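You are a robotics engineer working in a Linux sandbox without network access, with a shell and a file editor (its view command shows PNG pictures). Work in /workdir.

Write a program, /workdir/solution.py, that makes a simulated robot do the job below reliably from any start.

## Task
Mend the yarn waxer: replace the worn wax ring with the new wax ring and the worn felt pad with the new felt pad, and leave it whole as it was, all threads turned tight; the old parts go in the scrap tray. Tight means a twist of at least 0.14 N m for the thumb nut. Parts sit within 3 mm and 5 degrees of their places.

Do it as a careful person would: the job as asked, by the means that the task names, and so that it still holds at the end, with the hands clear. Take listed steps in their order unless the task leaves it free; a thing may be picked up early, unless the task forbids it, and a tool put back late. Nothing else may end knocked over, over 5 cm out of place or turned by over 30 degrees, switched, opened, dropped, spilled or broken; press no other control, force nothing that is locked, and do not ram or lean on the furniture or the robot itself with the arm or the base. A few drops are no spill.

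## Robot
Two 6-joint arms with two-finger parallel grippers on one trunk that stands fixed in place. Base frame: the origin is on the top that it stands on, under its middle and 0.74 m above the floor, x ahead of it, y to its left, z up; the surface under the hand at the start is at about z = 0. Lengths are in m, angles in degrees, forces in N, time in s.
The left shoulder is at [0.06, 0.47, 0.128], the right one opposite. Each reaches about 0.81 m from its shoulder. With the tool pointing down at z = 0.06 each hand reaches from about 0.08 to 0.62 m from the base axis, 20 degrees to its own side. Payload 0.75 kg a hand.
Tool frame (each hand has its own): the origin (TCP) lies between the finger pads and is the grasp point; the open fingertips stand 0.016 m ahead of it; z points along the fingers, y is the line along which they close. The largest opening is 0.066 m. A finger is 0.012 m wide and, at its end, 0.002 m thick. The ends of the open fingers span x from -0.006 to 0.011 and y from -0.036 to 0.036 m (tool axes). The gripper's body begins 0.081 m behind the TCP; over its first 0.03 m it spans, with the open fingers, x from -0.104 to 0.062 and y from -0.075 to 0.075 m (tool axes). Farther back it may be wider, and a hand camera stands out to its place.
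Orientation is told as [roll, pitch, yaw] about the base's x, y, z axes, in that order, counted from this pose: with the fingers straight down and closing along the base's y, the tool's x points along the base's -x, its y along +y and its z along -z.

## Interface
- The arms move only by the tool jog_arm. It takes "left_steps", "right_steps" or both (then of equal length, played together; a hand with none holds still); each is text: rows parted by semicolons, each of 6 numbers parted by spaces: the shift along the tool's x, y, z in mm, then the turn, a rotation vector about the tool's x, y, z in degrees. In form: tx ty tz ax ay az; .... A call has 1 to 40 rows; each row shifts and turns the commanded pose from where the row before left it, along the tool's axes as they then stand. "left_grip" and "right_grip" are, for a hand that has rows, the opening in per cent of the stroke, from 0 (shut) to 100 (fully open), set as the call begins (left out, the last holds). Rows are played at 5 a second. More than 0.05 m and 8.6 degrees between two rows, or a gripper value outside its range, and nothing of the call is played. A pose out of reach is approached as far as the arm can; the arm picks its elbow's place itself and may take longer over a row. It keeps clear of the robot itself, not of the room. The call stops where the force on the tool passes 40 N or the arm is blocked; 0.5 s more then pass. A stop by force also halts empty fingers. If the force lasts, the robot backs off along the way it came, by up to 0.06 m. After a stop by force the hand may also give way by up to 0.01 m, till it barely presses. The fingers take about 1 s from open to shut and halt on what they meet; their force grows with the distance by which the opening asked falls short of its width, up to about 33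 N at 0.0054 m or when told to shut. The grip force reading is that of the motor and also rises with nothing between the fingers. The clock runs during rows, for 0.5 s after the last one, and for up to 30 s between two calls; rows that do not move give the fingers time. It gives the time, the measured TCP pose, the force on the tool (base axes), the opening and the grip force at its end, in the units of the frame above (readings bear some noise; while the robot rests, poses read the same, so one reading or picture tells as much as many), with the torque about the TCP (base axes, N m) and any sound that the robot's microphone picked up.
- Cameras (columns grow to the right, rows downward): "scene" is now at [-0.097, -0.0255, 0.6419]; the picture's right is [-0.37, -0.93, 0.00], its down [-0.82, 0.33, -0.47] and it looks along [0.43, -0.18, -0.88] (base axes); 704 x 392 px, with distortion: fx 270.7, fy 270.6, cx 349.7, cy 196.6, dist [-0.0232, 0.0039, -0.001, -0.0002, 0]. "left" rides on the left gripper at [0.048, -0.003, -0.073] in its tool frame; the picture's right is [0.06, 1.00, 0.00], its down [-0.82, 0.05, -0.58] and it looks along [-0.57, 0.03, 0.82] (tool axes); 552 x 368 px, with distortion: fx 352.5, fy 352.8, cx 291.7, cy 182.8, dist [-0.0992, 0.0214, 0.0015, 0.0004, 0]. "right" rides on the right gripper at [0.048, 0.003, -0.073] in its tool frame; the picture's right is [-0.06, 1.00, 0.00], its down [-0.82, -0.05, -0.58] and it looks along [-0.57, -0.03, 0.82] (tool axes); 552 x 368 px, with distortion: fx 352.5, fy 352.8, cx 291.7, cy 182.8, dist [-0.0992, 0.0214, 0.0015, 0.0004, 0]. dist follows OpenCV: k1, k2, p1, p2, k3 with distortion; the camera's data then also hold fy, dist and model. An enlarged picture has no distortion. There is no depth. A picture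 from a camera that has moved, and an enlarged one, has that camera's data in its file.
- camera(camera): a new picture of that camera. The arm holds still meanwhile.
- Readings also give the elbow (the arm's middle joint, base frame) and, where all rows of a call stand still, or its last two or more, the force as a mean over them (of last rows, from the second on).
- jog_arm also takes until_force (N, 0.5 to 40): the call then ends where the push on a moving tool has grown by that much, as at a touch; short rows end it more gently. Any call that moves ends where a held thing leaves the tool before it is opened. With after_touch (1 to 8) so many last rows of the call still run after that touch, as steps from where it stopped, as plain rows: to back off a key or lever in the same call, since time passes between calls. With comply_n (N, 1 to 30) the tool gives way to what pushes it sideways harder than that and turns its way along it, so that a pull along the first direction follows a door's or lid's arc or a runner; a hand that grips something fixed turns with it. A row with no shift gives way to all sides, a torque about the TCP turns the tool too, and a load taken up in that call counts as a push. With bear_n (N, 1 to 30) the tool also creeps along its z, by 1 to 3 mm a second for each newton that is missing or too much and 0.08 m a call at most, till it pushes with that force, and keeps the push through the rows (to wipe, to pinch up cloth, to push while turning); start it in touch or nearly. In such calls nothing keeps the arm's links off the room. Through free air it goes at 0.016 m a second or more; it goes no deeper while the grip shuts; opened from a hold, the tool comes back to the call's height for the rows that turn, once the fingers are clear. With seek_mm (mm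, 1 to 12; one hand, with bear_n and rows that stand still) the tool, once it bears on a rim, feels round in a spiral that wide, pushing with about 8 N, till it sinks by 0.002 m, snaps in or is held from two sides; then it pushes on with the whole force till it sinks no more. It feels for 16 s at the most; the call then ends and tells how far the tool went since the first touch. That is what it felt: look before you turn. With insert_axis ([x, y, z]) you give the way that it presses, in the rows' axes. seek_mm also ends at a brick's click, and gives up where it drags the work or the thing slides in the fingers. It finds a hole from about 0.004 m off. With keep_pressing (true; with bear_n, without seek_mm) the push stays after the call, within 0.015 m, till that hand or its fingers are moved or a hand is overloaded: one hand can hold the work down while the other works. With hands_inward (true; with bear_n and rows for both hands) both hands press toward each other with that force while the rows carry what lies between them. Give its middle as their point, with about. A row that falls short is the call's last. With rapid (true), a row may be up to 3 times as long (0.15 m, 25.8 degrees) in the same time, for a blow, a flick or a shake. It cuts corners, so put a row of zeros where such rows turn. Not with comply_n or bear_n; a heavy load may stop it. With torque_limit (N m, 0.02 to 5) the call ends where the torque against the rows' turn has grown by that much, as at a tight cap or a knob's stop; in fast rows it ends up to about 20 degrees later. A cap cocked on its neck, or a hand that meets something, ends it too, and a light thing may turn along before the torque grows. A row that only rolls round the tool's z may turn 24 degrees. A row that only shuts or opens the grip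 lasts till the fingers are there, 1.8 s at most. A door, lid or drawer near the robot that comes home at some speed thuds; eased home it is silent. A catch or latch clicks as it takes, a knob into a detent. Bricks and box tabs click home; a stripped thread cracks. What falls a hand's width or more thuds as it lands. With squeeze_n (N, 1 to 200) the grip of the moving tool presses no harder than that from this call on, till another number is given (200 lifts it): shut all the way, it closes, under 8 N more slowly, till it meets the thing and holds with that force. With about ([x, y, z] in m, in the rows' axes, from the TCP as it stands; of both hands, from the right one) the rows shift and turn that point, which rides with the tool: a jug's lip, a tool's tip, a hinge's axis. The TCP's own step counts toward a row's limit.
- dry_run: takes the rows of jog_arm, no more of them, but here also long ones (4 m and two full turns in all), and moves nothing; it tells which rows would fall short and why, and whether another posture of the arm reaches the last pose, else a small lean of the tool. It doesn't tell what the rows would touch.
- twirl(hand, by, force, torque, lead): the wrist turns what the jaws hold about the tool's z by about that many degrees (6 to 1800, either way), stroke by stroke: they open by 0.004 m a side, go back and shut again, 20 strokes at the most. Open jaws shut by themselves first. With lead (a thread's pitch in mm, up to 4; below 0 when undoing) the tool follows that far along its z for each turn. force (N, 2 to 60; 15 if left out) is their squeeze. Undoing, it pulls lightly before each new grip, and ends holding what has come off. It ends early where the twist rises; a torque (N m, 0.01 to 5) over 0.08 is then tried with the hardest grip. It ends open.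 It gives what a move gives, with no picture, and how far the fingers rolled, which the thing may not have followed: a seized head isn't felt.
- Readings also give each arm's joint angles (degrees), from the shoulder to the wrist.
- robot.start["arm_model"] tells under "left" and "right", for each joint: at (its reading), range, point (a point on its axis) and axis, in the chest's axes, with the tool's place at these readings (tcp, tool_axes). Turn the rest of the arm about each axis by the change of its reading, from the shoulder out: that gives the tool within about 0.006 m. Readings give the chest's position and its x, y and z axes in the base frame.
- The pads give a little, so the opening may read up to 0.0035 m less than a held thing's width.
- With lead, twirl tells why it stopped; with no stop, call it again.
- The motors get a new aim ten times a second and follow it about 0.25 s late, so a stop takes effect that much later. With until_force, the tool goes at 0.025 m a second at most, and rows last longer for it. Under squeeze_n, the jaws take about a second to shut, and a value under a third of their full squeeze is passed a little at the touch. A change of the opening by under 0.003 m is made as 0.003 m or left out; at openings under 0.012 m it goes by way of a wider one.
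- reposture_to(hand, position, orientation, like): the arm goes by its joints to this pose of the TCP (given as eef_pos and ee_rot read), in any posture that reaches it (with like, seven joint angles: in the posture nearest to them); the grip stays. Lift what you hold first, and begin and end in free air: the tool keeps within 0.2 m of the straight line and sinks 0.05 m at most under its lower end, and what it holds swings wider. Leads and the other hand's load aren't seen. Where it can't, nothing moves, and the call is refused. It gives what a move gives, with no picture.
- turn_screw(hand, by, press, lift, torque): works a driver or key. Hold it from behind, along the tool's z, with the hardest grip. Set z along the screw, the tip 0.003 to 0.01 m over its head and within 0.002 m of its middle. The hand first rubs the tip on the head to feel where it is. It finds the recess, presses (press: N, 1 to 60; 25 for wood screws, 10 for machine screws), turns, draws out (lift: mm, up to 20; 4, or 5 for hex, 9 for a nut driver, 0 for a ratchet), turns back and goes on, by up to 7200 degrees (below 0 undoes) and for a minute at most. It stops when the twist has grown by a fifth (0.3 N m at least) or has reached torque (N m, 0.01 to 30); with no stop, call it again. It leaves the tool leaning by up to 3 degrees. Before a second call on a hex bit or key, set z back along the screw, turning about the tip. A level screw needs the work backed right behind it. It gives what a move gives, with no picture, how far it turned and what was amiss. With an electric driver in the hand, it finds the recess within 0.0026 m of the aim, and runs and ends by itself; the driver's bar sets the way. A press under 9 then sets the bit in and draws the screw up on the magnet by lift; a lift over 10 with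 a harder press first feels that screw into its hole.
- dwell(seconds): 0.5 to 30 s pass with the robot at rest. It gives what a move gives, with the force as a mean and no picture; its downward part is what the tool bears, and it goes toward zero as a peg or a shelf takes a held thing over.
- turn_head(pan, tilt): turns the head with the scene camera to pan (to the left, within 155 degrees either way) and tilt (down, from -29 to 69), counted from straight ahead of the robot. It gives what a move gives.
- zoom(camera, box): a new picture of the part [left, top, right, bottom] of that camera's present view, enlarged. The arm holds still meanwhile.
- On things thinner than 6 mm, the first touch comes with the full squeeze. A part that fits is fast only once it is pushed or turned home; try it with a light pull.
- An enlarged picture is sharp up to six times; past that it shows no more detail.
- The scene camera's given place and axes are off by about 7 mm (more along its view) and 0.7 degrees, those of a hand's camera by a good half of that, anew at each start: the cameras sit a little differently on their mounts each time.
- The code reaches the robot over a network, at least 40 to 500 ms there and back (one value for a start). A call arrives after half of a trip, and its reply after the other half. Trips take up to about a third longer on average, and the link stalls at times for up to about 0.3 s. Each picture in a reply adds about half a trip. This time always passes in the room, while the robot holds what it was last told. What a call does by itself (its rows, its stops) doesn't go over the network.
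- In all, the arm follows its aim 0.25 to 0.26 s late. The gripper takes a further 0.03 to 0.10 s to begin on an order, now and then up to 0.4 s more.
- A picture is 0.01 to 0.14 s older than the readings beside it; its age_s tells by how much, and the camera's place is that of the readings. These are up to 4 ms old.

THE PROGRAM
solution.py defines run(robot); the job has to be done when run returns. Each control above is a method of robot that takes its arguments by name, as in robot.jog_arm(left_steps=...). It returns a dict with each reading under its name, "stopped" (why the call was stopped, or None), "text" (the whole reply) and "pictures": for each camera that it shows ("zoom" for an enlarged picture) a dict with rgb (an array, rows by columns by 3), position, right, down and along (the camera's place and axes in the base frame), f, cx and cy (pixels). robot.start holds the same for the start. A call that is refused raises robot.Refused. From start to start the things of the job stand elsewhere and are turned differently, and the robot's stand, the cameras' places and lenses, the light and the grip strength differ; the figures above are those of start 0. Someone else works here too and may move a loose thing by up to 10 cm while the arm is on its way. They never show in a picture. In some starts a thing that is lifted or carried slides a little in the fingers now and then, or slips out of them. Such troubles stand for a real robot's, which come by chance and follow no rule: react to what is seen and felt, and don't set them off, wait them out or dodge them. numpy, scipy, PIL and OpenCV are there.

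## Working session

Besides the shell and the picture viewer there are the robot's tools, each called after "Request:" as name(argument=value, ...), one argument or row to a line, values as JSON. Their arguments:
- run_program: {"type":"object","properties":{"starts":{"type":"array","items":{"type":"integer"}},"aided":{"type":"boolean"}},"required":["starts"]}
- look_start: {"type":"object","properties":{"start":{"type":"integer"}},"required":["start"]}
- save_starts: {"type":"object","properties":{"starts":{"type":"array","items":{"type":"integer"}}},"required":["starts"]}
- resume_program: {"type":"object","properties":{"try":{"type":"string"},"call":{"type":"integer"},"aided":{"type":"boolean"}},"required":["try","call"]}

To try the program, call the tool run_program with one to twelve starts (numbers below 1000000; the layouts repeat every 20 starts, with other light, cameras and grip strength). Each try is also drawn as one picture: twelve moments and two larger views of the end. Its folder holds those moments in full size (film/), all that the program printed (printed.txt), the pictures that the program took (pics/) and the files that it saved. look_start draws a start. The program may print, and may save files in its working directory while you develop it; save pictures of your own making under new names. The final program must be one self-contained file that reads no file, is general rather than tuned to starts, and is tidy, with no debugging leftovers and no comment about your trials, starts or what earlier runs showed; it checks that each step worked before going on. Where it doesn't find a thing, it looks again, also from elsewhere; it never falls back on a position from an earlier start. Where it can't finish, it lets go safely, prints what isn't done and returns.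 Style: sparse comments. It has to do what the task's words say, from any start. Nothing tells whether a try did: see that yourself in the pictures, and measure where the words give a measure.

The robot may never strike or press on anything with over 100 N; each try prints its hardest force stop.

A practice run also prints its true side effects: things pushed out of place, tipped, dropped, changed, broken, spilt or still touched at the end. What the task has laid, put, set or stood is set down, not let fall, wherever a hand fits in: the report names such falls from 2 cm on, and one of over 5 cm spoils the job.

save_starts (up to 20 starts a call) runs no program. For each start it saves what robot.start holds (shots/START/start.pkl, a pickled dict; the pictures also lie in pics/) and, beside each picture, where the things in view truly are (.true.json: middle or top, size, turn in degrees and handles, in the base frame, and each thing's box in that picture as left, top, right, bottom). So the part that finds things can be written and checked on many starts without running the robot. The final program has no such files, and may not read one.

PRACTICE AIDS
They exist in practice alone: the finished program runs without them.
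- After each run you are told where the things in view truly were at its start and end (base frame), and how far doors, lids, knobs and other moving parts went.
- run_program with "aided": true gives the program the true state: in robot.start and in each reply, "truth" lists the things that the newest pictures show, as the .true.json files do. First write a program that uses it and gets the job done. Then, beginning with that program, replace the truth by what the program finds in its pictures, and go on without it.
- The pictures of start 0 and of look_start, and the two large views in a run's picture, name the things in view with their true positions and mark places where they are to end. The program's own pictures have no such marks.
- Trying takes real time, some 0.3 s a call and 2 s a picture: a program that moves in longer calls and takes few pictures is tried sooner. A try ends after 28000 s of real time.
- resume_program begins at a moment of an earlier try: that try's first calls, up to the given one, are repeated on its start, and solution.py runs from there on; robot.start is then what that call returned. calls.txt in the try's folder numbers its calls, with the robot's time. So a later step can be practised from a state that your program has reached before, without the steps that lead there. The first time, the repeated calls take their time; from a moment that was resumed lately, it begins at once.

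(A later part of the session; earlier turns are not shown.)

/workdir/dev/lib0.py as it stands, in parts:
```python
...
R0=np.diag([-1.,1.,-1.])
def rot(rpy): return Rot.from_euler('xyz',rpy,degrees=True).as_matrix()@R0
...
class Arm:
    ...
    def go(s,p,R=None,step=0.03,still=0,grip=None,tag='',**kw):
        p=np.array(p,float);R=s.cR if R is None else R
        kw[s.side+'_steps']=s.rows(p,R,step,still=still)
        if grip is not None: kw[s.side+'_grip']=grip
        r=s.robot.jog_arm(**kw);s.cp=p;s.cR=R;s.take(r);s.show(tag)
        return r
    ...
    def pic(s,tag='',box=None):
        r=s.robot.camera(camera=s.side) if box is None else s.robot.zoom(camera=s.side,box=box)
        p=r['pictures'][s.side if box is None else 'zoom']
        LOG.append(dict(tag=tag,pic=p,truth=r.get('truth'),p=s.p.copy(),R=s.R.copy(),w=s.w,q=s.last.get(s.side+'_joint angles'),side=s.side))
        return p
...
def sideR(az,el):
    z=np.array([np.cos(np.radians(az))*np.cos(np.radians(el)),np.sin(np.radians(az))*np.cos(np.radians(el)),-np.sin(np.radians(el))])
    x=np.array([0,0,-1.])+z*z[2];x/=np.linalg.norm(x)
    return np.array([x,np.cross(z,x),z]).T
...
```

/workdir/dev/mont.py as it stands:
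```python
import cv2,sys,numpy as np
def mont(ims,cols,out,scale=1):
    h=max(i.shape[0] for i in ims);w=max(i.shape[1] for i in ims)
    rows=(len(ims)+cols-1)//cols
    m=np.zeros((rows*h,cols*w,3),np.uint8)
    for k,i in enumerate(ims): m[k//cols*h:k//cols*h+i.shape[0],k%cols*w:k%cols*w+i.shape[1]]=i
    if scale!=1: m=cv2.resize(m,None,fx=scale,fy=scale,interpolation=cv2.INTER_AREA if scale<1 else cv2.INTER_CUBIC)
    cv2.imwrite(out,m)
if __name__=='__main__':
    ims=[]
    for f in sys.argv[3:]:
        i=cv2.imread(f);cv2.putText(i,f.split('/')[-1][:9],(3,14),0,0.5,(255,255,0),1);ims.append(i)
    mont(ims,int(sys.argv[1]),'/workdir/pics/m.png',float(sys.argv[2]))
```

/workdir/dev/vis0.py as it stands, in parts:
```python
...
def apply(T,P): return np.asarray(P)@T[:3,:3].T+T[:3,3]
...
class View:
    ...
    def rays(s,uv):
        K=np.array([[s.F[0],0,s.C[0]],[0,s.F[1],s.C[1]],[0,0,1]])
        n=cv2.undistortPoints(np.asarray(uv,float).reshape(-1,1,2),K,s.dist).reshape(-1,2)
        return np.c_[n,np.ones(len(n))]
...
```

Request:
resume_program(
  try="runs/010_start0",
  call=52,
  aided=true,
)

```text
start 0: the program ran to its end; ended at 169 s after 75 calls; force stops 0; side effects: waxer nut is still touched; picture: runs/011_start0/film.png
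truly, at the start (base frame, m): yarn waxer middle [0.232, -0.053, 0.054], turned -66.0 degrees; porcelain disc middle [0.232, -0.053, 0.039], turned -66.0 degrees; wax ring middle [0.263, 0.159, 0.02], turned 143.0 degrees; porcelain disc middle [0.232, -0.053, 0.064], turned -66.0 degrees; felt pad middle [0.18, 0.205, 0.017], turned -45.0 degrees; brass weight middle [0.232, -0.053, 0.086], turned -66.0 degrees; thumb nut middle [0.232, -0.053, 0.105], turned -66.0 degrees; scrap tray top [0.344, -0.312, 0.004], turned -83.0 degrees; scrap tray middle [0.344, -0.312, 0.011], turned -83.0 degrees; waxer parts board middle [0.288, 0.201, 0.006], turned -84.0 degrees; leaflet middle [0.552, -0.024, 0.133], turned -87.0 degrees
truly, at the end (base frame, m): yarn waxer middle [0.233, -0.053, 0.054], turned -66.0 degrees; porcelain disc middle [0.233, -0.053, 0.039], turned -67.0 degrees; wax ring middle [0.263, 0.159, 0.02], turned 143.0 degrees; porcelain disc middle [0.233, -0.053, 0.064], turned -67.0 degrees; felt pad middle [0.18, 0.205, 0.017], turned -45.0 degrees; brass weight middle [0.233, -0.053, 0.086], turned -72.0 degrees; thumb nut middle [0.233, -0.05, 0.132], turned 90.0 degrees; worn wax ring middle [0.233, -0.053, 0.052], turned -67.0 degrees; worn felt pad middle [0.233, -0.053, 0.073], turned -69.0 degrees; scrap tray top [0.344, -0.312, 0.004], turned -83.0 degrees; waxer parts board middle [0.288, 0.201, 0.006], turned -84.0 degrees; scrap tray middle [0.344, -0.312, 0.011], turned -83.0 degrees; leaflet middle [0.552, -0.024, 0.133], turned -87.0 degrees
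 t 66.5 cmd [0.1838 0.0959 0.1074] err [ 0.8 -2.3 -3. ] rpy [0.7, -39.8, -72.6] f [ 0.5 -4.8  0.2] tq [0.17, 0.03, 0.0] w 0.0661 0.2 stop None []
70.6 [  2.   -1.8 119.3] [-1.4, 4.4, 89.3] [ -2.7  -7.9 -14.9] [0.21, -0.28, -0.05] 0.0281 None ([0.233, -0.053, 0.108], -80.0, 0) None
79.4 [  1.9  -2.4 119.9] [-1.4, 4.3, 89.1] [ -2.6  -6.2 -12.1] [0.17, -0.27, -0.02] 0.0281 None ([0.233, -0.053, 0.109], 100.0, 0) None
87.7 [  2.   -2.1 121.3] [-1.4, 4.3, 89.3] [ -2.5  -9.  -14.8] [0.22, -0.32, -0.01] 0.0281 None ([0.233, -0.053, 0.109], -81.0, 0) None
96.9 [  1.9  -2.6 121.9] [-1.4, 4.4, 89.3] [ -3.3  -7.5 -12.8] [0.13, -0.48, -0.01] 0.0281 None ([0.233, -0.053, 0.11], 98.0, 0) None
105.7 [  2.   -2.2 122.2] [-1.4, 4.3, 89.2] [ -2.4  -7.7 -15. ] [0.18, -0.26, 0.0] 0.0284 None ([0.233, -0.053, 0.11], -83.0, 0) None
114.0 [  1.9  -1.6 123.5] [-1.5, 4.2, 89.3] [ -2.4  -7.6 -15.3] [0.24, -0.13, -0.01] 0.0284 None ([0.233, -0.053, 0.111], 97.0, 0) None
122.8 [  1.9  -2.3 124.1] [-1.4, 4.3, 88.9] [ -2.2  -6.8 -15.8] [0.19, -0.16, -0.02] 0.0284 None ([0.233, -0.053, 0.111], -84.0, 0) None
131.5 [  2.2  -1.7 127.9] [-1.3, 4.3, 89.4] [-2.4 -6.2 -4.7] [0.11, -0.05, -0.01] 0.0287 None ([0.233, -0.052, 0.114], 94.0, 1) None
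140.3 [  2.3  -1.9 128.8] [-1.4, 4.3, 89.3] [-2.5 -7.5 -3.6] [0.08, -0.05, 0.02] 0.0284 None ([0.233, -0.052, 0.114], -85.0, 1) None
148.8 [  2.2  -2.6 131.5] [-1.3, 4.4, 89.3] [-4.6 -9.8 -4.6] [0.04, -0.12, 0.0] 0.0281 None ([0.233, -0.052, 0.114], 101.0, 1) None
157.4 [  2.1  -3.3 132.4] [-1.3, 4.4, 89.4] [ -3.9 -10.6  -4. ] [0.05, 0.02, 0.02] 0.0284 None ([0.233, -0.053, 0.112], -89.0, 1) None
166.6 [  2.8   1.1 135.2] [-1.7, 3.6, 89.4] [-1.6 -3.5 -1.9] [0.16, -0.11, 0.02] 0.029 None ([0.233, -0.052, 0.117], 90.0, 0) None
free
168.5 [  3.    2.5 150.2] [-1.6, 3.9, 89.3] [-0.9 -1.9 -3.1] [0.14, -0.1, -0.02] 0.029 None ([0.233, -0.05, 0.132], 90.0, 1) None
```

```bash
cd /workdir; cat runs/011*/printed.txt | head -12; python3 dev/mont.py 3 1 $(ls runs/011*/pics/*.png | tail -3)
```

```text
 t 66.5 cmd [0.1838 0.0959 0.1074] err [ 0.8 -2.3 -3. ] rpy [0.7, -39.8, -72.6] f [ 0.5 -4.8  0.2] tq [0.17, 0.03, 0.0] w 0.0661 0.2 stop None []
70.6 [  2.   -1.8 119.3] [-1.4, 4.4, 89.3] [ -2.7  -7.9 -14.9] [0.21, -0.28, -0.05] 0.0281 None ([0.233, -0.053, 0.108], -80.0, 0) None
79.4 [  1.9  -2.4 119.9] [-1.4, 4.3, 89.1] [ -2.6  -6.2 -12.1] [0.17, -0.27, -0.02] 0.0281 None ([0.233, -0.053, 0.109], 100.0, 0) None
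87.7 [  2.   -2.1 121.3] [-1.4, 4.3, 89.3] [ -2.5  -9.  -14.8] [0.22, -0.32, -0.01] 0.0281 None ([0.233, -0.053, 0.109], -81.0, 0) None
96.9 [  1.9  -2.6 121.9] [-1.4, 4.4, 89.3] [ -3.3  -7.5 -12.8] [0.13, -0.48, -0.01] 0.0281 None ([0.233, -0.053, 0.11], 98.0, 0) None
105.7 [  2.   -2.2 122.2] [-1.4, 4.3, 89.2] [ -2.4  -7.7 -15. ] [0.18, -0.26, 0.0] 0.0284 None ([0.233, -0.053, 0.11], -83.0, 0) None
114.0 [  1.9  -1.6 123.5] [-1.5, 4.2, 89.3] [ -2.4  -7.6 -15.3] [0.24, -0.13, -0.01] 0.0284 None ([0.233, -0.053, 0.111], 97.0, 0) None
122.8 [  1.9  -2.3 124.1] [-1.4, 4.3, 88.9] [ -2.2  -6.8 -15.8] [0.19, -0.16, -0.02] 0.0284 None ([0.233, -0.053, 0.111], -84.0, 0) None
131.5 [  2.2  -1.7 127.9] [-1.3, 4.3, 89.4] [-2.4 -6.2 -4.7] [0.11, -0.05, -0.01] 0.0287 None ([0.233, -0.052, 0.114], 94.0, 1) None
140.3 [  2.3  -1.9 128.8] [-1.4, 4.3, 89.3] [-2.5 -7.5 -3.6] [0.08, -0.05, 0.02] 0.0284 None ([0.233, -0.052, 0.114], -85.0, 1) None
148.8 [  2.2  -2.6 131.5] [-1.3, 4.4, 89.3] [-4.6 -9.8 -4.6] [0.04, -0.12, 0.0] 0.0281 None ([0.233, -0.052, 0.114], 101.0, 1) None
157.4 [  2.1  -3.3 132.4] [-1.3, 4.4, 89.4] [ -3.9 -10.6  -4. ] [0.05, 0.02, 0.02] 0.0284 None ([0.233, -0.053, 0.112], -89.0, 1) None
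```

View /workdir/pics/m.png

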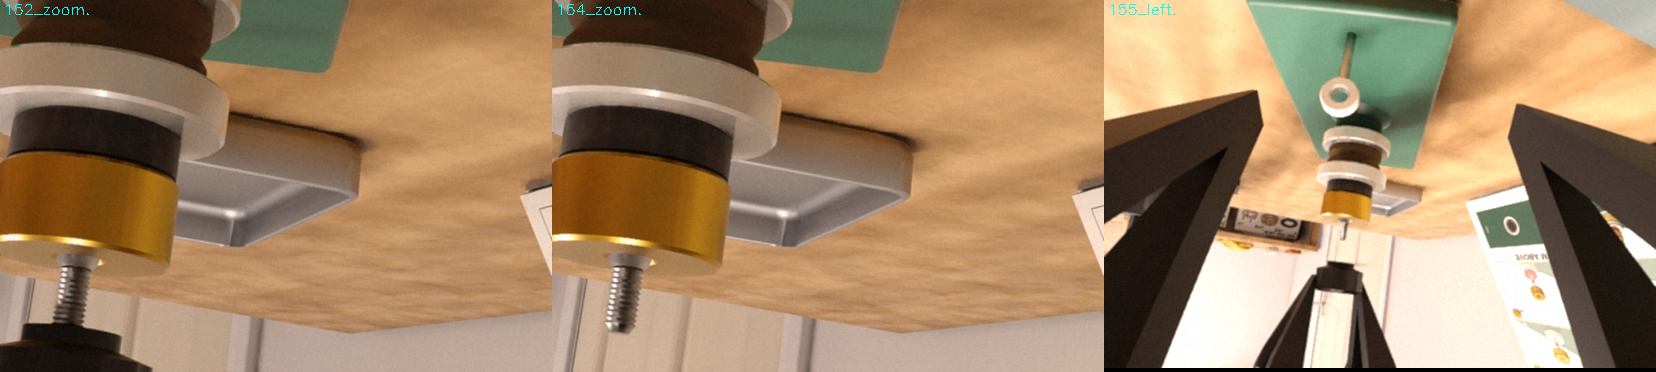

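```bash
cd /workdir; python3 - <<'E'
import json,pickle,sys
sys.path.insert(0,'dev')
from vis0 import *
for s in range(20):
    t=json.load(open(f'shots/{s}/pics/000_scene.true.json'))['things']
    o={x['name']:x for x in t if 'centre' in x}
    out=[]
    for n in ('wax ring','felt pad'):
        x=o[n];b=o.get('waxer parts board')
        if b:
            d=Rot.from_euler('z',-b['yaw'],degrees=True).apply(np.array(x['centre'])-b['centre'])
            m=min(0.1-abs(d[0]),0.11-abs(d[1]))
            if m<0.02: print(s,n,x['centre'],x['tilt'],x['foot_top_z'],'margin %.3f'%m)
d=pickle.load(open('shots/0/start.pkl','rb'));v=View(d['pictures']['scene'])
for uv,z in (((322,299),0),((297,299),0),((346,299),0),((322,275),0),((443,207),0),((490,167),0),((470,240),0),((520,278),0),((556,262),0),((611,224),0),((270,391),0)):
    r=v.T[:3,:3]@v.rays([uv])[0];print(uv,np.round(v.T[:3,3]+r*(z-v.T[2,3])/r[2],3))
E
cat > dev/e9.py <<'E'
def proj(p,P):
    d=np.array(P)-p['position']
    x,y,z=d@p['right'],d@p['down'],d@p['along']
    return p['cx']+p['f']*x/z,p['cy']+p['f']*y/z
def run(robot):
    s=robot.start
    a=Arm(robot,'right');l=Arm(robot,'left')
    print(robot.dry_run(right_steps='0 0 0 0 0 0'))
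    l.go([0.22,0.3,0.2],R0)
    a.go([0.2,-0.2,0.1],rot([0,0,0]))
    l.go([0.2,0.2,0.12],sideR(-90,50))
    l.pic('x',[140,60,440,300])
    p=s['pictures']['scene']
    l.go([0.22,0.4,0.2],R0)
    for P,r in (([0.229,0.171,0.017],30),([0.2,-0.2,0.2],70),([0,0,0.05],70)):
        u,v=proj(p,P)
        robot.zoom(camera='scene',box=[max(0,int(u-r*1.6)),max(0,int(v-r)),int(u+r*1.6),min(391,int(v+r))])
E
cat dev/lib0.py dev/e9.py > solution.py
```

```text
0 felt pad [0.18, 0.205, 0.017] 0 [0.012, 0.021] margin 0.003
1 wax ring [0.133, 0.153, 0.02] 0 [0.012, 0.028] margin 0.019
5 wax ring [0.246, 0.226, 0.02] 0 [0.012, 0.028] margin 0.008
10 wax ring [0.228, 0.192, 0.02] 0 [0.012, 0.028] margin 0.007
12 felt pad [0.229, 0.268, 0.013] 40 [-0.003, 0.03] margin -0.006
13 wax ring [0.229, 0.171, 0.017] 36 [-0.005, 0.039] margin -0.006
13 felt pad [0.245, 0.281, 0.017] 0 [0.012, 0.021] margin 0.010
18 wax ring [0.179, 0.185, 0.02] 0 [0.012, 0.028] margin 0.012
(322, 299) [-0.     0.002  0.   ]
(297, 299) [0.021 0.054 0.   ]
(346, 299) [-0.02  -0.048  0.   ]
(322, 275) [ 0.05  -0.015  0.   ]
(443, 207) [ 0.097 -0.369 -0.   ]
(490, 167) [ 0.156 -0.561  0.   ]
(470, 240) [-0.008 -0.384  0.   ]
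(520, 278) [-0.131 -0.441  0.   ]
(556, 262) [-0.134 -0.546  0.   ]
(611, 224) [-0.112 -0.751  0.   ]
(270, 391) [-0.124  0.154  0.   ]
```

Request:
run_program(
  starts=[13],
)

```text
start 13: the program ran to its end; ended at 12 s after 9 calls; force stops 0; side effects: none; picture: runs/012_start13/film.png
truly, at the start (base frame, m): yarn waxer middle [0.349, -0.011, 0.054], turned -97.0 degrees; porcelain disc middle [0.349, -0.011, 0.039], turned -97.0 degrees; wax ring middle [0.229, 0.171, 0.017], turned 132.0 degrees; porcelain disc middle [0.349, -0.011, 0.064], turned -97.0 degrees; felt pad middle [0.245, 0.281, 0.017], turned -46.0 degrees; brass weight middle [0.349, -0.011, 0.086], turned -97.0 degrees; thumb nut middle [0.349, -0.011, 0.105], turned -97.0 degrees; worn wax ring middle [0.349, -0.011, 0.052], turned -97.0 degrees; worn felt pad middle [0.349, -0.011, 0.073], turned -97.0 degrees; scrap tray top [0.315, -0.289, 0.004], turned -96.0 degrees; waxer parts board middle [0.345, 0.255, 0.006], turned -90.0 degrees; leaflet middle [0.557, -0.103, 0.133], turned -81.0 degrees; scrap tray middle [0.315, -0.289, 0.011], turned -96.0 degrees
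truly, at the end (base frame, m): yarn waxer middle [0.349, -0.011, 0.054], turned -97.0 degrees; porcelain disc middle [0.349, -0.011, 0.039], turned -97.0 degrees; wax ring middle [0.229, 0.171, 0.017], turned 132.0 degrees; porcelain disc middle [0.349, -0.011, 0.064], turned -97.0 degrees; felt pad middle [0.245, 0.281, 0.017], turned -46.0 degrees; brass weight middle [0.349, -0.011, 0.086], turned -97.0 degrees; thumb nut middle [0.349, -0.011, 0.105], turned -97.0 degrees; worn wax ring middle [0.349, -0.011, 0.052], turned -97.0 degrees; worn felt pad middle [0.349, -0.011, 0.073], turned -97.0 degrees; scrap tray top [0.315, -0.289, 0.004], turned -96.0 degrees; scrap tray middle [0.315, -0.289, 0.011], turned -96.0 degrees; waxer parts board middle [0.345, 0.255, 0.006], turned -90.0 degrees; leaflet middle [0.557, -0.103, 0.133], turned -81.0 degrees
{'stopped': None, 'text': 'every row is in reach', 'every row is in reach': '', 'pictures': {}}
 t 2.1 cmd [0.22 0.3  0.2 ] err [-0.8 -1.8  0.1] rpy [0.0, 0.0, 0.2] f [ 2.8 -5.   1.8] tq [0.08, 0.12, 0.0] w 0.0661 0.1 stop None []
 t 4.2 cmd [ 0.2 -0.2  0.1] err [3.  1.3 0. ] rpy [-0.5, 0.0, -0.1] f [ 2.   5.  -0.9] tq [-0.07, 0.12, 0.0] w 0.0661 0.1 stop None []
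 t 7.6 cmd [0.2  0.2  0.12] err [1.4 0.8 5.3] rpy [1.3, -40.4, -90.9] f [-0.1 -0.3  2.1] tq [0.04, -0.06, 0.0] w 0.0661 0.1 stop None []
 t 11.2 cmd [0.22 0.4  0.2 ] err [-2.7  0.2 -1.9] rpy [-0.8, 0.0, -0.4] f [-2.4  1.5 -2.7] tq [-0.1, -0.07, 0.04] w 0.0661 0.0 stop None []
```

```bash
cd /workdir; python3 dev/mont.py 2 0.9 $(ls runs/012*/pics/*.png | tail -4)
```

```text
(no output)
```

View /workdir/pics/m.png

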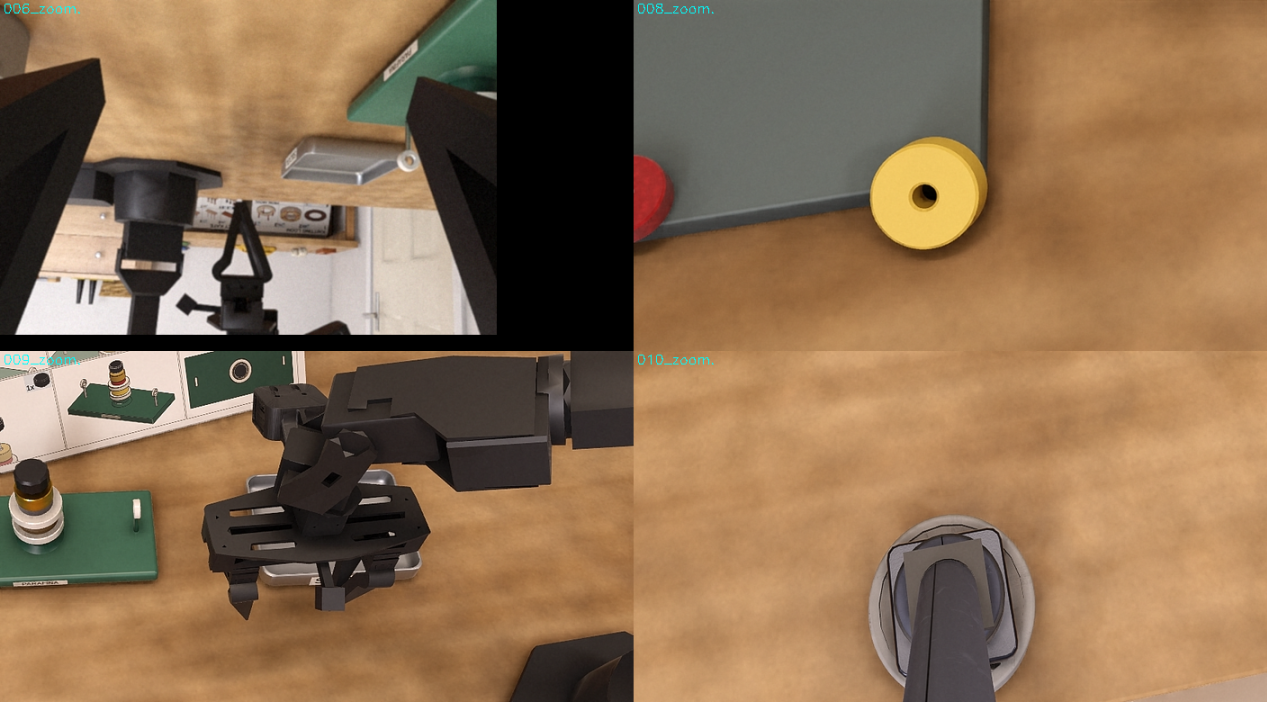

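```bash
cd /workdir; mkdir -p src; cat > src/a_geom.py <<'E'
"""Mend the yarn waxer: swap its wax ring and felt pad, and put it together again."""
import cv2
import numpy as np
from scipy.spatial.transform import Rotation

MM = 0.001
DEG = np.pi / 180
UP = np.array([0.0, 0.0, 1.0])
FINGERS_DOWN = np.diag([-1.0, 1.0, -1.0])


class Trouble(Exception):
    """A step could not be done."""


def pose(R, t):
    T = np.eye(4)
    T[:3, :3], T[:3, 3] = R, t
    return T


def inv(T):
    return pose(T[:3, :3].T, -T[:3, :3].T @ T[:3, 3])


def apply(T, points):
    return np.asarray(points, float) @ T[:3, :3].T + T[:3, 3]


def turn(vector):
    return Rotation.from_rotvec(vector).as_matrix()


def rotvec(R):
    return Rotation.from_matrix(R).as_rotvec()


def norm(v):
    return float(np.linalg.norm(v))


def unit(v):
    return np.asarray(v, float) / (norm(v) + 1e-12)


def skew(v):
    return np.cross(np.eye(3), v)


def nudged(T, twist):
    """T turned about its own origin by twist[3:] and shifted by twist[:3], in the outer axes."""
    return pose(turn(twist[3:]) @ T[:3, :3], T[:3, 3] + twist[:3])


def twist_to(T, goal):
    return np.r_[goal[:3, 3] - T[:3, 3], rotvec(goal[:3, :3] @ T[:3, :3].T)]


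def shifted(T, shift):
    return pose(T[:3, :3], T[:3, 3] + shift)


def at_height(T, z):
    return shifted(T, (z - T[2, 3]) * UP)


def upright(position, yaw=0.0):
    return pose(turn(yaw * UP), position)


def hand_pose(position, yaw):
    return pose(turn(yaw * UP) @ FINGERS_DOWN, position)


def yaw_of(T):
    return float(np.arctan2(-T[0, 1], T[1, 1]))


def tilt_of(T):
    return float(np.arccos(min(1.0, abs(T[2, 2]))))


def swing(a, b):
    """The shortest turn that takes direction a to direction b, as a rotation vector."""
    axis = np.cross(a, b)
    return unit(axis) * np.arctan2(norm(axis), np.dot(a, b))


def wrap(angle, period=2 * np.pi):
    return (angle + period / 2) % period - period / 2

E
cat > dev/arm1.py <<'E'

class Kinematics:
    def __init__(self, start, side):
        model, joints = start["arm_model"][side], [0, 1, 3, 4, 5, 6]
        chest = np.array(start["chest position"])
        self.home = np.radians(model["at"])[joints]
        self.limits = np.radians(model["range"])[joints]
        self.points = np.array(model["point"])[joints] + chest
        self.axes = np.array([unit(model["axis"][j]) for j in joints])
        R = Rotation.from_matrix(np.array(model["tool_axes"]).T).as_matrix()
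        self.tool = pose(R, model["tcp"] + chest)
        self.shoulder = self.points[1]

    def forward(self, q):
        T, axes, points = np.eye(4), [], []
        for axis, point, R in zip(self.axes, self.points, turn(self.axes * (q - self.home)[:, None])):
            axes.append(T[:3, :3] @ axis)
            points.append(apply(T, point))
            T = T @ pose(R, point - R @ point)
        T = T @ self.tool
        return T, np.vstack([np.cross(axes, T[:3, 3] - points).T, np.transpose(axes)])

    def solve(self, goal, q):
        q = np.array(q, float)
        for _ in range(40):
            T, J = self.forward(q)
            step = np.linalg.solve(J.T @ J + 1e-6 * np.eye(6), J.T @ twist_to(T, goal))
            size = abs(step).max()
            q += step * min(1.0, 0.3 / (size + 1e-12))
            if size < 1e-6:
                break
        return q

class Arm:
    BAND = np.array([0.17, 0.6, 0.5, 0.3, 0.45, 0.2]) * DEG
    LEVER = np.array([0.45, 0.2, 0.35, 0.2, 0.2, 0.03])
    def __init__(self, robot, side):
        self.robot, self.side = robot, side
        self.kin = Kinematics(robot.start, side)
        self.q = self.kin.home
        self.take(robot.start)
        self.aim = self.read.copy()
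        self.lag = np.zeros(6)
        self.centre = np.zeros(6)
    def take(self, reply):
        side=self.side;self.reply=reply
        R = Rotation.from_euler("xyz", reply[side + "_ee_rot"], degrees=True).as_matrix()
        self.read = pose(R @ FINGERS_DOWN, reply[side + "_eef_pos"])
        self.q = self.kin.solve(self.read, np.radians(reply[side + "_joint angles"])[[0,1,3,4,5,6]])
        self.width = reply[side + "_gripper_width"]
        self.force = np.array(reply[side + "_ft_force"]); self.torque=np.array(reply[side + "_wrist_torque"])
    def jog(self, goal, step=0.03, spin=7*DEG, rest=0, grip=None, **options):
        tw = twist_to(self.aim, goal)
        n = int(max(1, np.ceil(norm(tw[:3]) / step), np.ceil(norm(tw[3:]) / spin)))
        rows, T = [], self.aim
        for _ in range(n):
            rows.append(np.r_[T[:3, :3].T @ tw[:3] / n / MM, T[:3, :3].T @ tw[3:] / n / DEG])
            T = nudged(T, tw / n)
        rows += [np.zeros(6)] * rest
        options[self.side + "_steps"] = "; ".join(" ".join("%.4f" % v for v in r) for r in rows)
        if grip is not None: options[self.side + "_grip"] = grip
        before = self.q
        reply = self.robot.jog_arm(**options)
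        self.take(reply)
        self.aim = self.read.copy() if "commanded pose is now" in (reply["stopped"] or "") else goal
        self.lag = self.kin.solve(self.aim, self.q) - self.q
        TRACE.append((self.side,self.q.copy(),self.lag.copy(),self.force,self.torque,self.kin.forward(self.q)[1]))
        self.moved=self.q-before
        return reply
TRACE=[]
E
cat > dev/e10.py <<'E'
import pickle
def run(robot):
    s=robot.start
    w=[x for x in s['truth'] if x['name']=='yarn waxer'][0]
    W=np.array(w['centre']);W[2]=0
    a=Arm(robot,'right');l=Arm(robot,'left')
    l.jog(hand_pose([0.22,0.35,0.22],0))
    LOG=[dict(start={k:v for k,v in s.items()},W=W,yaw=w['yaw'])]
    def pic(tag):
        p=robot.camera(camera='right')['pictures']['right']
        LOG.append(dict(tag=tag,pic=p,read=a.read.copy(),q=a.q.copy(),lag=a.lag.copy(),w=a.width,f=a.force,tq=a.torque))
    rng=np.random.default_rng(1)
    a.jog(hand_pose(W+[0,-0.03,0.175],60*DEG))
    for yaw,back,side,z in ((60,.04,0,.18),(60,.04,.03,.18),(60,.04,0,.18),(60,.04,-.03,.18),(60,.04,0,.18),(60,.04,0,.15),(60,.04,0,.18),(60,.01,0,.18),(60,.04,0,.18),(60,.1,0,.18),(60,.04,0,.18),(60,.1,0,.1),(60,.1,0,.15),(60,0,0,.15),(20,0,0,.15),(-20,0,0,.15),(100,0,0,.15),(100,.12,0,.16),(100,.2,0,.1),(100,.2,0,.2)):
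        T=hand_pose(W+[0,0,z],yaw*DEG);T=shifted(T,T[:3,0]*back+T[:3,1]*side)
        a.jog(T,rest=1);pic(str((yaw,back,side,z)))
    T0=hand_pose(W+[0,0,.165],45*DEG);a.jog(T0)
    for k in range(60):
        a.jog(nudged(a.aim,np.r_[rng.normal(size=3)*0.003,0,0,0]+0.15*twist_to(a.aim,T0)))
    pickle.dump((LOG,TRACE),open('log.pkl','wb'))
E
cat src/a_geom.py dev/arm1.py dev/e10.py > solution.py
```

```text
(no output)
```

Request:
run_program(
  starts=[0,2,4,7],
  aided=true,
)

```text
start 0: the program ran to its end; ended at 87 s after 103 calls; force stops 0; side effects: none; picture: runs/013_start0/film.png
truly, at the start (base frame, m): yarn waxer middle [0.232, -0.053, 0.054], turned -66.0 degrees; porcelain disc middle [0.232, -0.053, 0.039], turned -66.0 degrees; wax ring middle [0.263, 0.159, 0.02], turned 143.0 degrees; porcelain disc middle [0.232, -0.053, 0.064], turned -66.0 degrees; felt pad middle [0.18, 0.205, 0.017], turned -45.0 degrees; brass weight middle [0.232, -0.053, 0.086], turned -66.0 degrees; thumb nut middle [0.232, -0.053, 0.105], turned -66.0 degrees; scrap tray top [0.344, -0.312, 0.004], turned -83.0 degrees; scrap tray middle [0.344, -0.312, 0.011], turned -83.0 degrees; waxer parts board middle [0.288, 0.201, 0.006], turned -84.0 degrees; leaflet middle [0.552, -0.024, 0.133], turned -87.0 degrees
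truly, at the end (base frame, m): yarn waxer middle [0.232, -0.053, 0.054], turned -66.0 degrees; porcelain disc middle [0.232, -0.053, 0.039], turned -66.0 degrees; wax ring middle [0.263, 0.159, 0.02], turned 143.0 degrees; porcelain disc middle [0.232, -0.053, 0.064], turned -66.0 degrees; felt pad middle [0.18, 0.205, 0.017], turned -45.0 degrees; brass weight middle [0.232, -0.053, 0.086], turned -66.0 degrees; thumb nut middle [0.232, -0.053, 0.105], turned -66.0 degrees; worn felt pad middle [0.232, -0.053, 0.073], turned -66.0 degrees; scrap tray top [0.344, -0.312, 0.004], turned -83.0 degrees; waxer parts board middle [0.288, 0.201, 0.006], turned -84.0 degrees; scrap tray middle [0.344, -0.312, 0.011], turned -83.0 degrees; leaflet middle [0.552, -0.024, 0.133], turned -87.0 degrees

start 2: the program ran to its end; ended at 116 s after 103 calls; force stops 0; side effects: none; picture: runs/013_start2/film.png
truly, at the start (base frame, m): yarn waxer middle [0.307, -0.087, 0.054], turned -93.0 degrees; porcelain disc middle [0.307, -0.087, 0.039], turned -93.0 degrees; wax ring middle [0.265, 0.207, 0.02], turned -88.0 degrees; porcelain disc middle [0.307, -0.087, 0.064], turned -93.0 degrees; felt pad middle [0.197, 0.245, 0.017], turned 179.0 degrees; brass weight middle [0.307, -0.087, 0.086], turned -93.0 degrees; thumb nut middle [0.307, -0.087, 0.105], turned -93.0 degrees; worn wax ring middle [0.307, -0.087, 0.052], turned -93.0 degrees; worn felt pad middle [0.307, -0.087, 0.073], turned -93.0 degrees; scrap tray top [0.285, -0.337, 0.004], turned -95.0 degrees; leaflet middle [0.518, -0.152, 0.133], turned -100.0 degrees; scrap tray middle [0.285, -0.337, 0.011], turned -95.0 degrees; waxer parts board middle [0.272, 0.242, 0.006],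 turned -98.0 degrees
truly, at the end (base frame, m): yarn waxer middle [0.307, -0.087, 0.054], turned -93.0 degrees; porcelain disc middle [0.307, -0.087, 0.039], turned -93.0 degrees; wax ring middle [0.265, 0.207, 0.02], turned -88.0 degrees; porcelain disc middle [0.307, -0.087, 0.064], turned -93.0 degrees; felt pad middle [0.197, 0.245, 0.017], turned 179.0 degrees; brass weight middle [0.307, -0.087, 0.086], turned -93.0 degrees; thumb nut middle [0.307, -0.087, 0.105], turned -93.0 degrees; worn wax ring middle [0.307, -0.087, 0.052], turned -93.0 degrees; worn felt pad middle [0.307, -0.087, 0.073], turned -93.0 degrees; scrap tray top [0.285, -0.337, 0.004], turned -95.0 degrees; leaflet middle [0.518, -0.152, 0.133], turned -100.0 degrees; waxer parts board middle [0.272, 0.242, 0.006], turned -98.0 degrees; scrap tray middle [0.285, -0.337, 0.011], turned -95.0 degrees

start 4: the program ran to its end; ended at 100 s after 103 calls; force stops 0; side effects: none; picture: runs/013_start4/film.png
truly, at the start (base frame, m): yarn waxer middle [0.247, -0.046, 0.054], turned -107.0 degrees; porcelain disc middle [0.247, -0.046, 0.039], turned -107.0 degrees; wax ring middle [0.167, 0.246, 0.02], turned 174.0 degrees; porcelain disc middle [0.247, -0.046, 0.064], turned -107.0 degrees; felt pad middle [0.215, 0.211, 0.017], turned -118.0 degrees; brass weight middle [0.247, -0.046, 0.086], turned -107.0 degrees; thumb nut middle [0.247, -0.046, 0.105], turned -107.0 degrees; worn felt pad middle [0.247, -0.046, 0.073], turned -107.0 degrees; scrap tray top [0.246, -0.34, 0.004], turned -95.0 degrees; leaflet middle [0.478, -0.033, 0.133], turned -92.0 degrees; scrap tray middle [0.246, -0.34, 0.011], turned -95.0 degrees; waxer parts board middle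 [0.231, 0.206, 0.006], turned -96.0 degrees
truly, at the end (base frame, m): yarn waxer middle [0.247, -0.046, 0.054], turned -107.0 degrees; porcelain disc middle [0.247, -0.046, 0.039], turned -107.0 degrees; wax ring middle [0.167, 0.246, 0.02], turned 174.0 degrees; porcelain disc middle [0.247, -0.046, 0.064], turned -107.0 degrees; felt pad middle [0.215, 0.211, 0.017], turned -118.0 degrees; brass weight middle [0.247, -0.046, 0.086], turned -107.0 degrees; thumb nut middle [0.247, -0.046, 0.105], turned -107.0 degrees; worn felt pad middle [0.247, -0.046, 0.073], turned -107.0 degrees; scrap tray top [0.246, -0.34, 0.004], turned -95.0 degrees; leaflet middle [0.478, -0.033, 0.133], turned -92.0 degrees; waxer parts board middle [0.231, 0.206, 0.006], turned -96.0 degrees; scrap tray middle [0.246, -0.34, 0.011], turned -95.0 degrees

start 7: the program ran to its end; ended at 86 s after 103 calls; force stops 0; side effects: none; picture: runs/013_start7/film.png
truly, at the start (base frame, m): yarn waxer middle [0.206, -0.152, 0.054], turned -141.0 degrees; porcelain disc middle [0.206, -0.152, 0.039], turned -141.0 degrees; wax ring middle [0.146, 0.056, 0.02], turned -46.0 degrees; porcelain disc middle [0.206, -0.152, 0.064], turned -141.0 degrees; felt pad middle [0.212, 0.154, 0.017], turned -108.0 degrees; brass weight middle [0.206, -0.152, 0.086], turned -141.0 degrees; thumb nut middle [0.206, -0.152, 0.105], turned -141.0 degrees; worn felt pad middle [0.206, -0.152, 0.073], turned -141.0 degrees; scrap tray top [0.236, -0.427, 0.004], turned -93.0 degrees; scrap tray middle [0.236, -0.427, 0.011], turned -93.0 degrees; leaflet middle [0.494, -0.116, 0.133], turned -95.0 degrees
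truly, at the end (base frame, m): yarn waxer middle [0.206, -0.152, 0.054], turned -141.0 degrees; porcelain disc middle [0.206, -0.152, 0.039], turned -141.0 degrees; wax ring middle [0.146, 0.056, 0.02], turned -46.0 degrees; porcelain disc middle [0.206, -0.152, 0.064], turned -141.0 degrees; felt pad middle [0.212, 0.154, 0.017], turned -108.0 degrees; brass weight middle [0.206, -0.152, 0.086], turned -141.0 degrees; thumb nut middle [0.206, -0.152, 0.105], turned -141.0 degrees; worn felt pad middle [0.206, -0.152, 0.073], turned -141.0 degrees; scrap tray top [0.236, -0.427, 0.004], turned -93.0 degrees; leaflet middle [0.494, -0.116, 0.133], turned -95.0 degrees; waxer parts board middle [0.242, 0.123, 0.006], turned -94.0 degrees; scrap tray middle [0.236, -0.427, 0.011], turned -93.0 degrees
```

```bash
cd /workdir; ls runs; python3 dev/mont.py 5 0.55 $(ls runs/016*/pics/*right.png | tail -20)
```

```text
002_start1
003_start15
004_start0
005_start0
006_start0
007_start0
008_start13
009_start0
010_start0
011_start0
012_start13
013_start0
013_start2
013_start4
013_start7ls: cannot access 'runs/016*/pics/*right.png': No such file or directory
Traceback (most recent call last):
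  File "/workdir/dev/mont.py", line 13, in <module>
    mont(ims,int(sys.argv[1]),'/workdir/pics/m.png',float(sys.argv[2]))
    ~~~~^^^^^^^^^^^^^^^^^^^^^^^^^^^^^^^^^^^^^^^^^^^^^^^^^^^^^^^^^^^^^^^
  File "/workdir/dev/mont.py", line 3, in mont
    h=max(i.shape[0] for i in ims);w=max(i.shape[1] for i in ims)
ValueError: max() iterable argument is empty
```

View /workdir/pics/m.png

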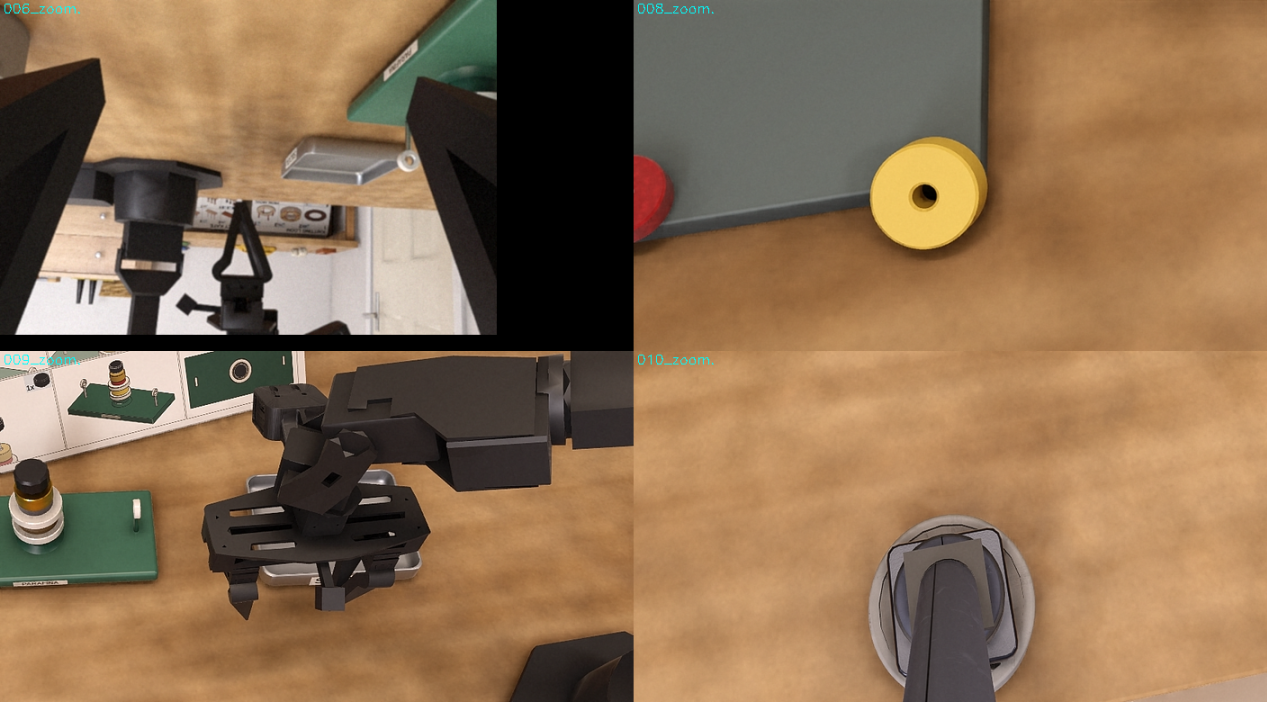

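```bash
cd /workdir; python3 dev/mont.py 5 0.5 $(ls runs/013_start4/pics/*right.png | tail -20); python3 - <<'E'
import pickle,numpy as np
np.set_printoptions(precision=2,suppress=True,linewidth=150)
for s in (0,2,4,7):
    LOG,T=pickle.load(open(f'runs/013_start{s}/log.pkl','rb'))
    T=T[-61:];q=np.degrees([t[1] for t in T]);lag=np.degrees([t[2] for t in T]);dq=np.diff(q,axis=0);lag=lag[1:]
    tau=np.array([t[5].T@np.r_[t[3],t[4]] for t in T[1:]])
    print(s)
    for j in (0,1,2,4):
        up=dq[:,j]>0.12;dn=dq[:,j]<-0.12
        k=np.polyfit(lag[:,j],tau[:,j],1)
        print('  j',j,'up %.2f+-%.2f dn %.2f+-%.2f n %d %d'%(lag[up,j].mean(),lag[up,j].std(),lag[dn,j].mean(),lag[dn,j].std(),up.sum(),dn.sum()),'range %.2f %.2f'%(lag[:,j].min(),lag[:,j].max()),'tau/deg %.2f zero at %.2f res %.2f'%(k[0],-k[1]/k[0],np.std(tau[:,j]-np.polyval(k,lag[:,j]))))
E
```

```text
0
  j 0 up 0.11+-0.07 dn -0.22+-0.06 n 13 9 range -0.32 0.25 tau/deg -0.42 zero at -0.04 res 0.25
  j 1 up 0.11+-0.06 dn -1.34+-0.12 n 7 5 range -1.57 0.26 tau/deg -0.04 zero at 3.53 res 0.60
  j 2 up 0.53+-0.18 dn -0.38+-0.25 n 13 18 range -0.69 0.77 tau/deg -3.51 zero at 0.06 res 0.61
  j 4 up 0.09+-0.08 dn -0.41+-0.06 n 20 18 range -0.54 0.30 tau/deg 2.22 zero at -0.11 res 0.79
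2
  j 0 up 0.14+-0.06 dn -0.23+-0.03 n 15 9 range -0.31 0.39 tau/deg -0.49 zero at -0.07 res 0.21
  j 1 up 0.31+-0.09 dn -1.27+-0.04 n 6 3 range -1.32 0.42 tau/deg 0.11 zero at -1.79 res 0.61
  j 2 up 0.40+-0.29 dn -0.39+-0.18 n 16 18 range -0.62 0.67 tau/deg -3.35 zero at 0.02 res 0.69
  j 4 up 0.16+-0.13 dn -0.21+-0.12 n 21 20 range -0.41 0.34 tau/deg 2.32 zero at 0.00 res 0.82
4
  j 0 up 0.11+-0.08 dn -0.29+-0.06 n 14 9 range -0.45 0.26 tau/deg -0.19 zero at -0.29 res 0.24
  j 1 up 0.20+-0.19 dn -1.36+-0.22 n 7 3 range -1.55 0.52 tau/deg 0.22 zero at -1.61 res 0.69
  j 2 up 0.58+-0.35 dn -0.33+-0.36 n 11 20 range -0.83 0.94 tau/deg -3.10 zero at 0.16 res 0.86
  j 4 up 0.10+-0.17 dn -0.34+-0.22 n 21 20 range -0.56 0.48 tau/deg 2.16 zero at -0.07 res 0.85
7
  j 0 up 0.20+-0.09 dn -0.22+-0.06 n 16 15 range -0.32 0.44 tau/deg -0.29 zero at -0.10 res 0.15
  j 1 up -0.01+-0.18 dn -1.11+-0.06 n 8 6 range -1.19 0.15 tau/deg 0.10 zero at -2.47 res 0.41
  j 2 up 0.24+-0.28 dn -0.55+-0.16 n 10 14 range -0.74 0.51 tau/deg -3.12 zero at -0.12 res 0.60
  j 4 up 0.10+-0.15 dn -0.30+-0.09 n 15 18 range -0.45 0.36 tau/deg 0.83 zero at -0.02 res 0.69
```

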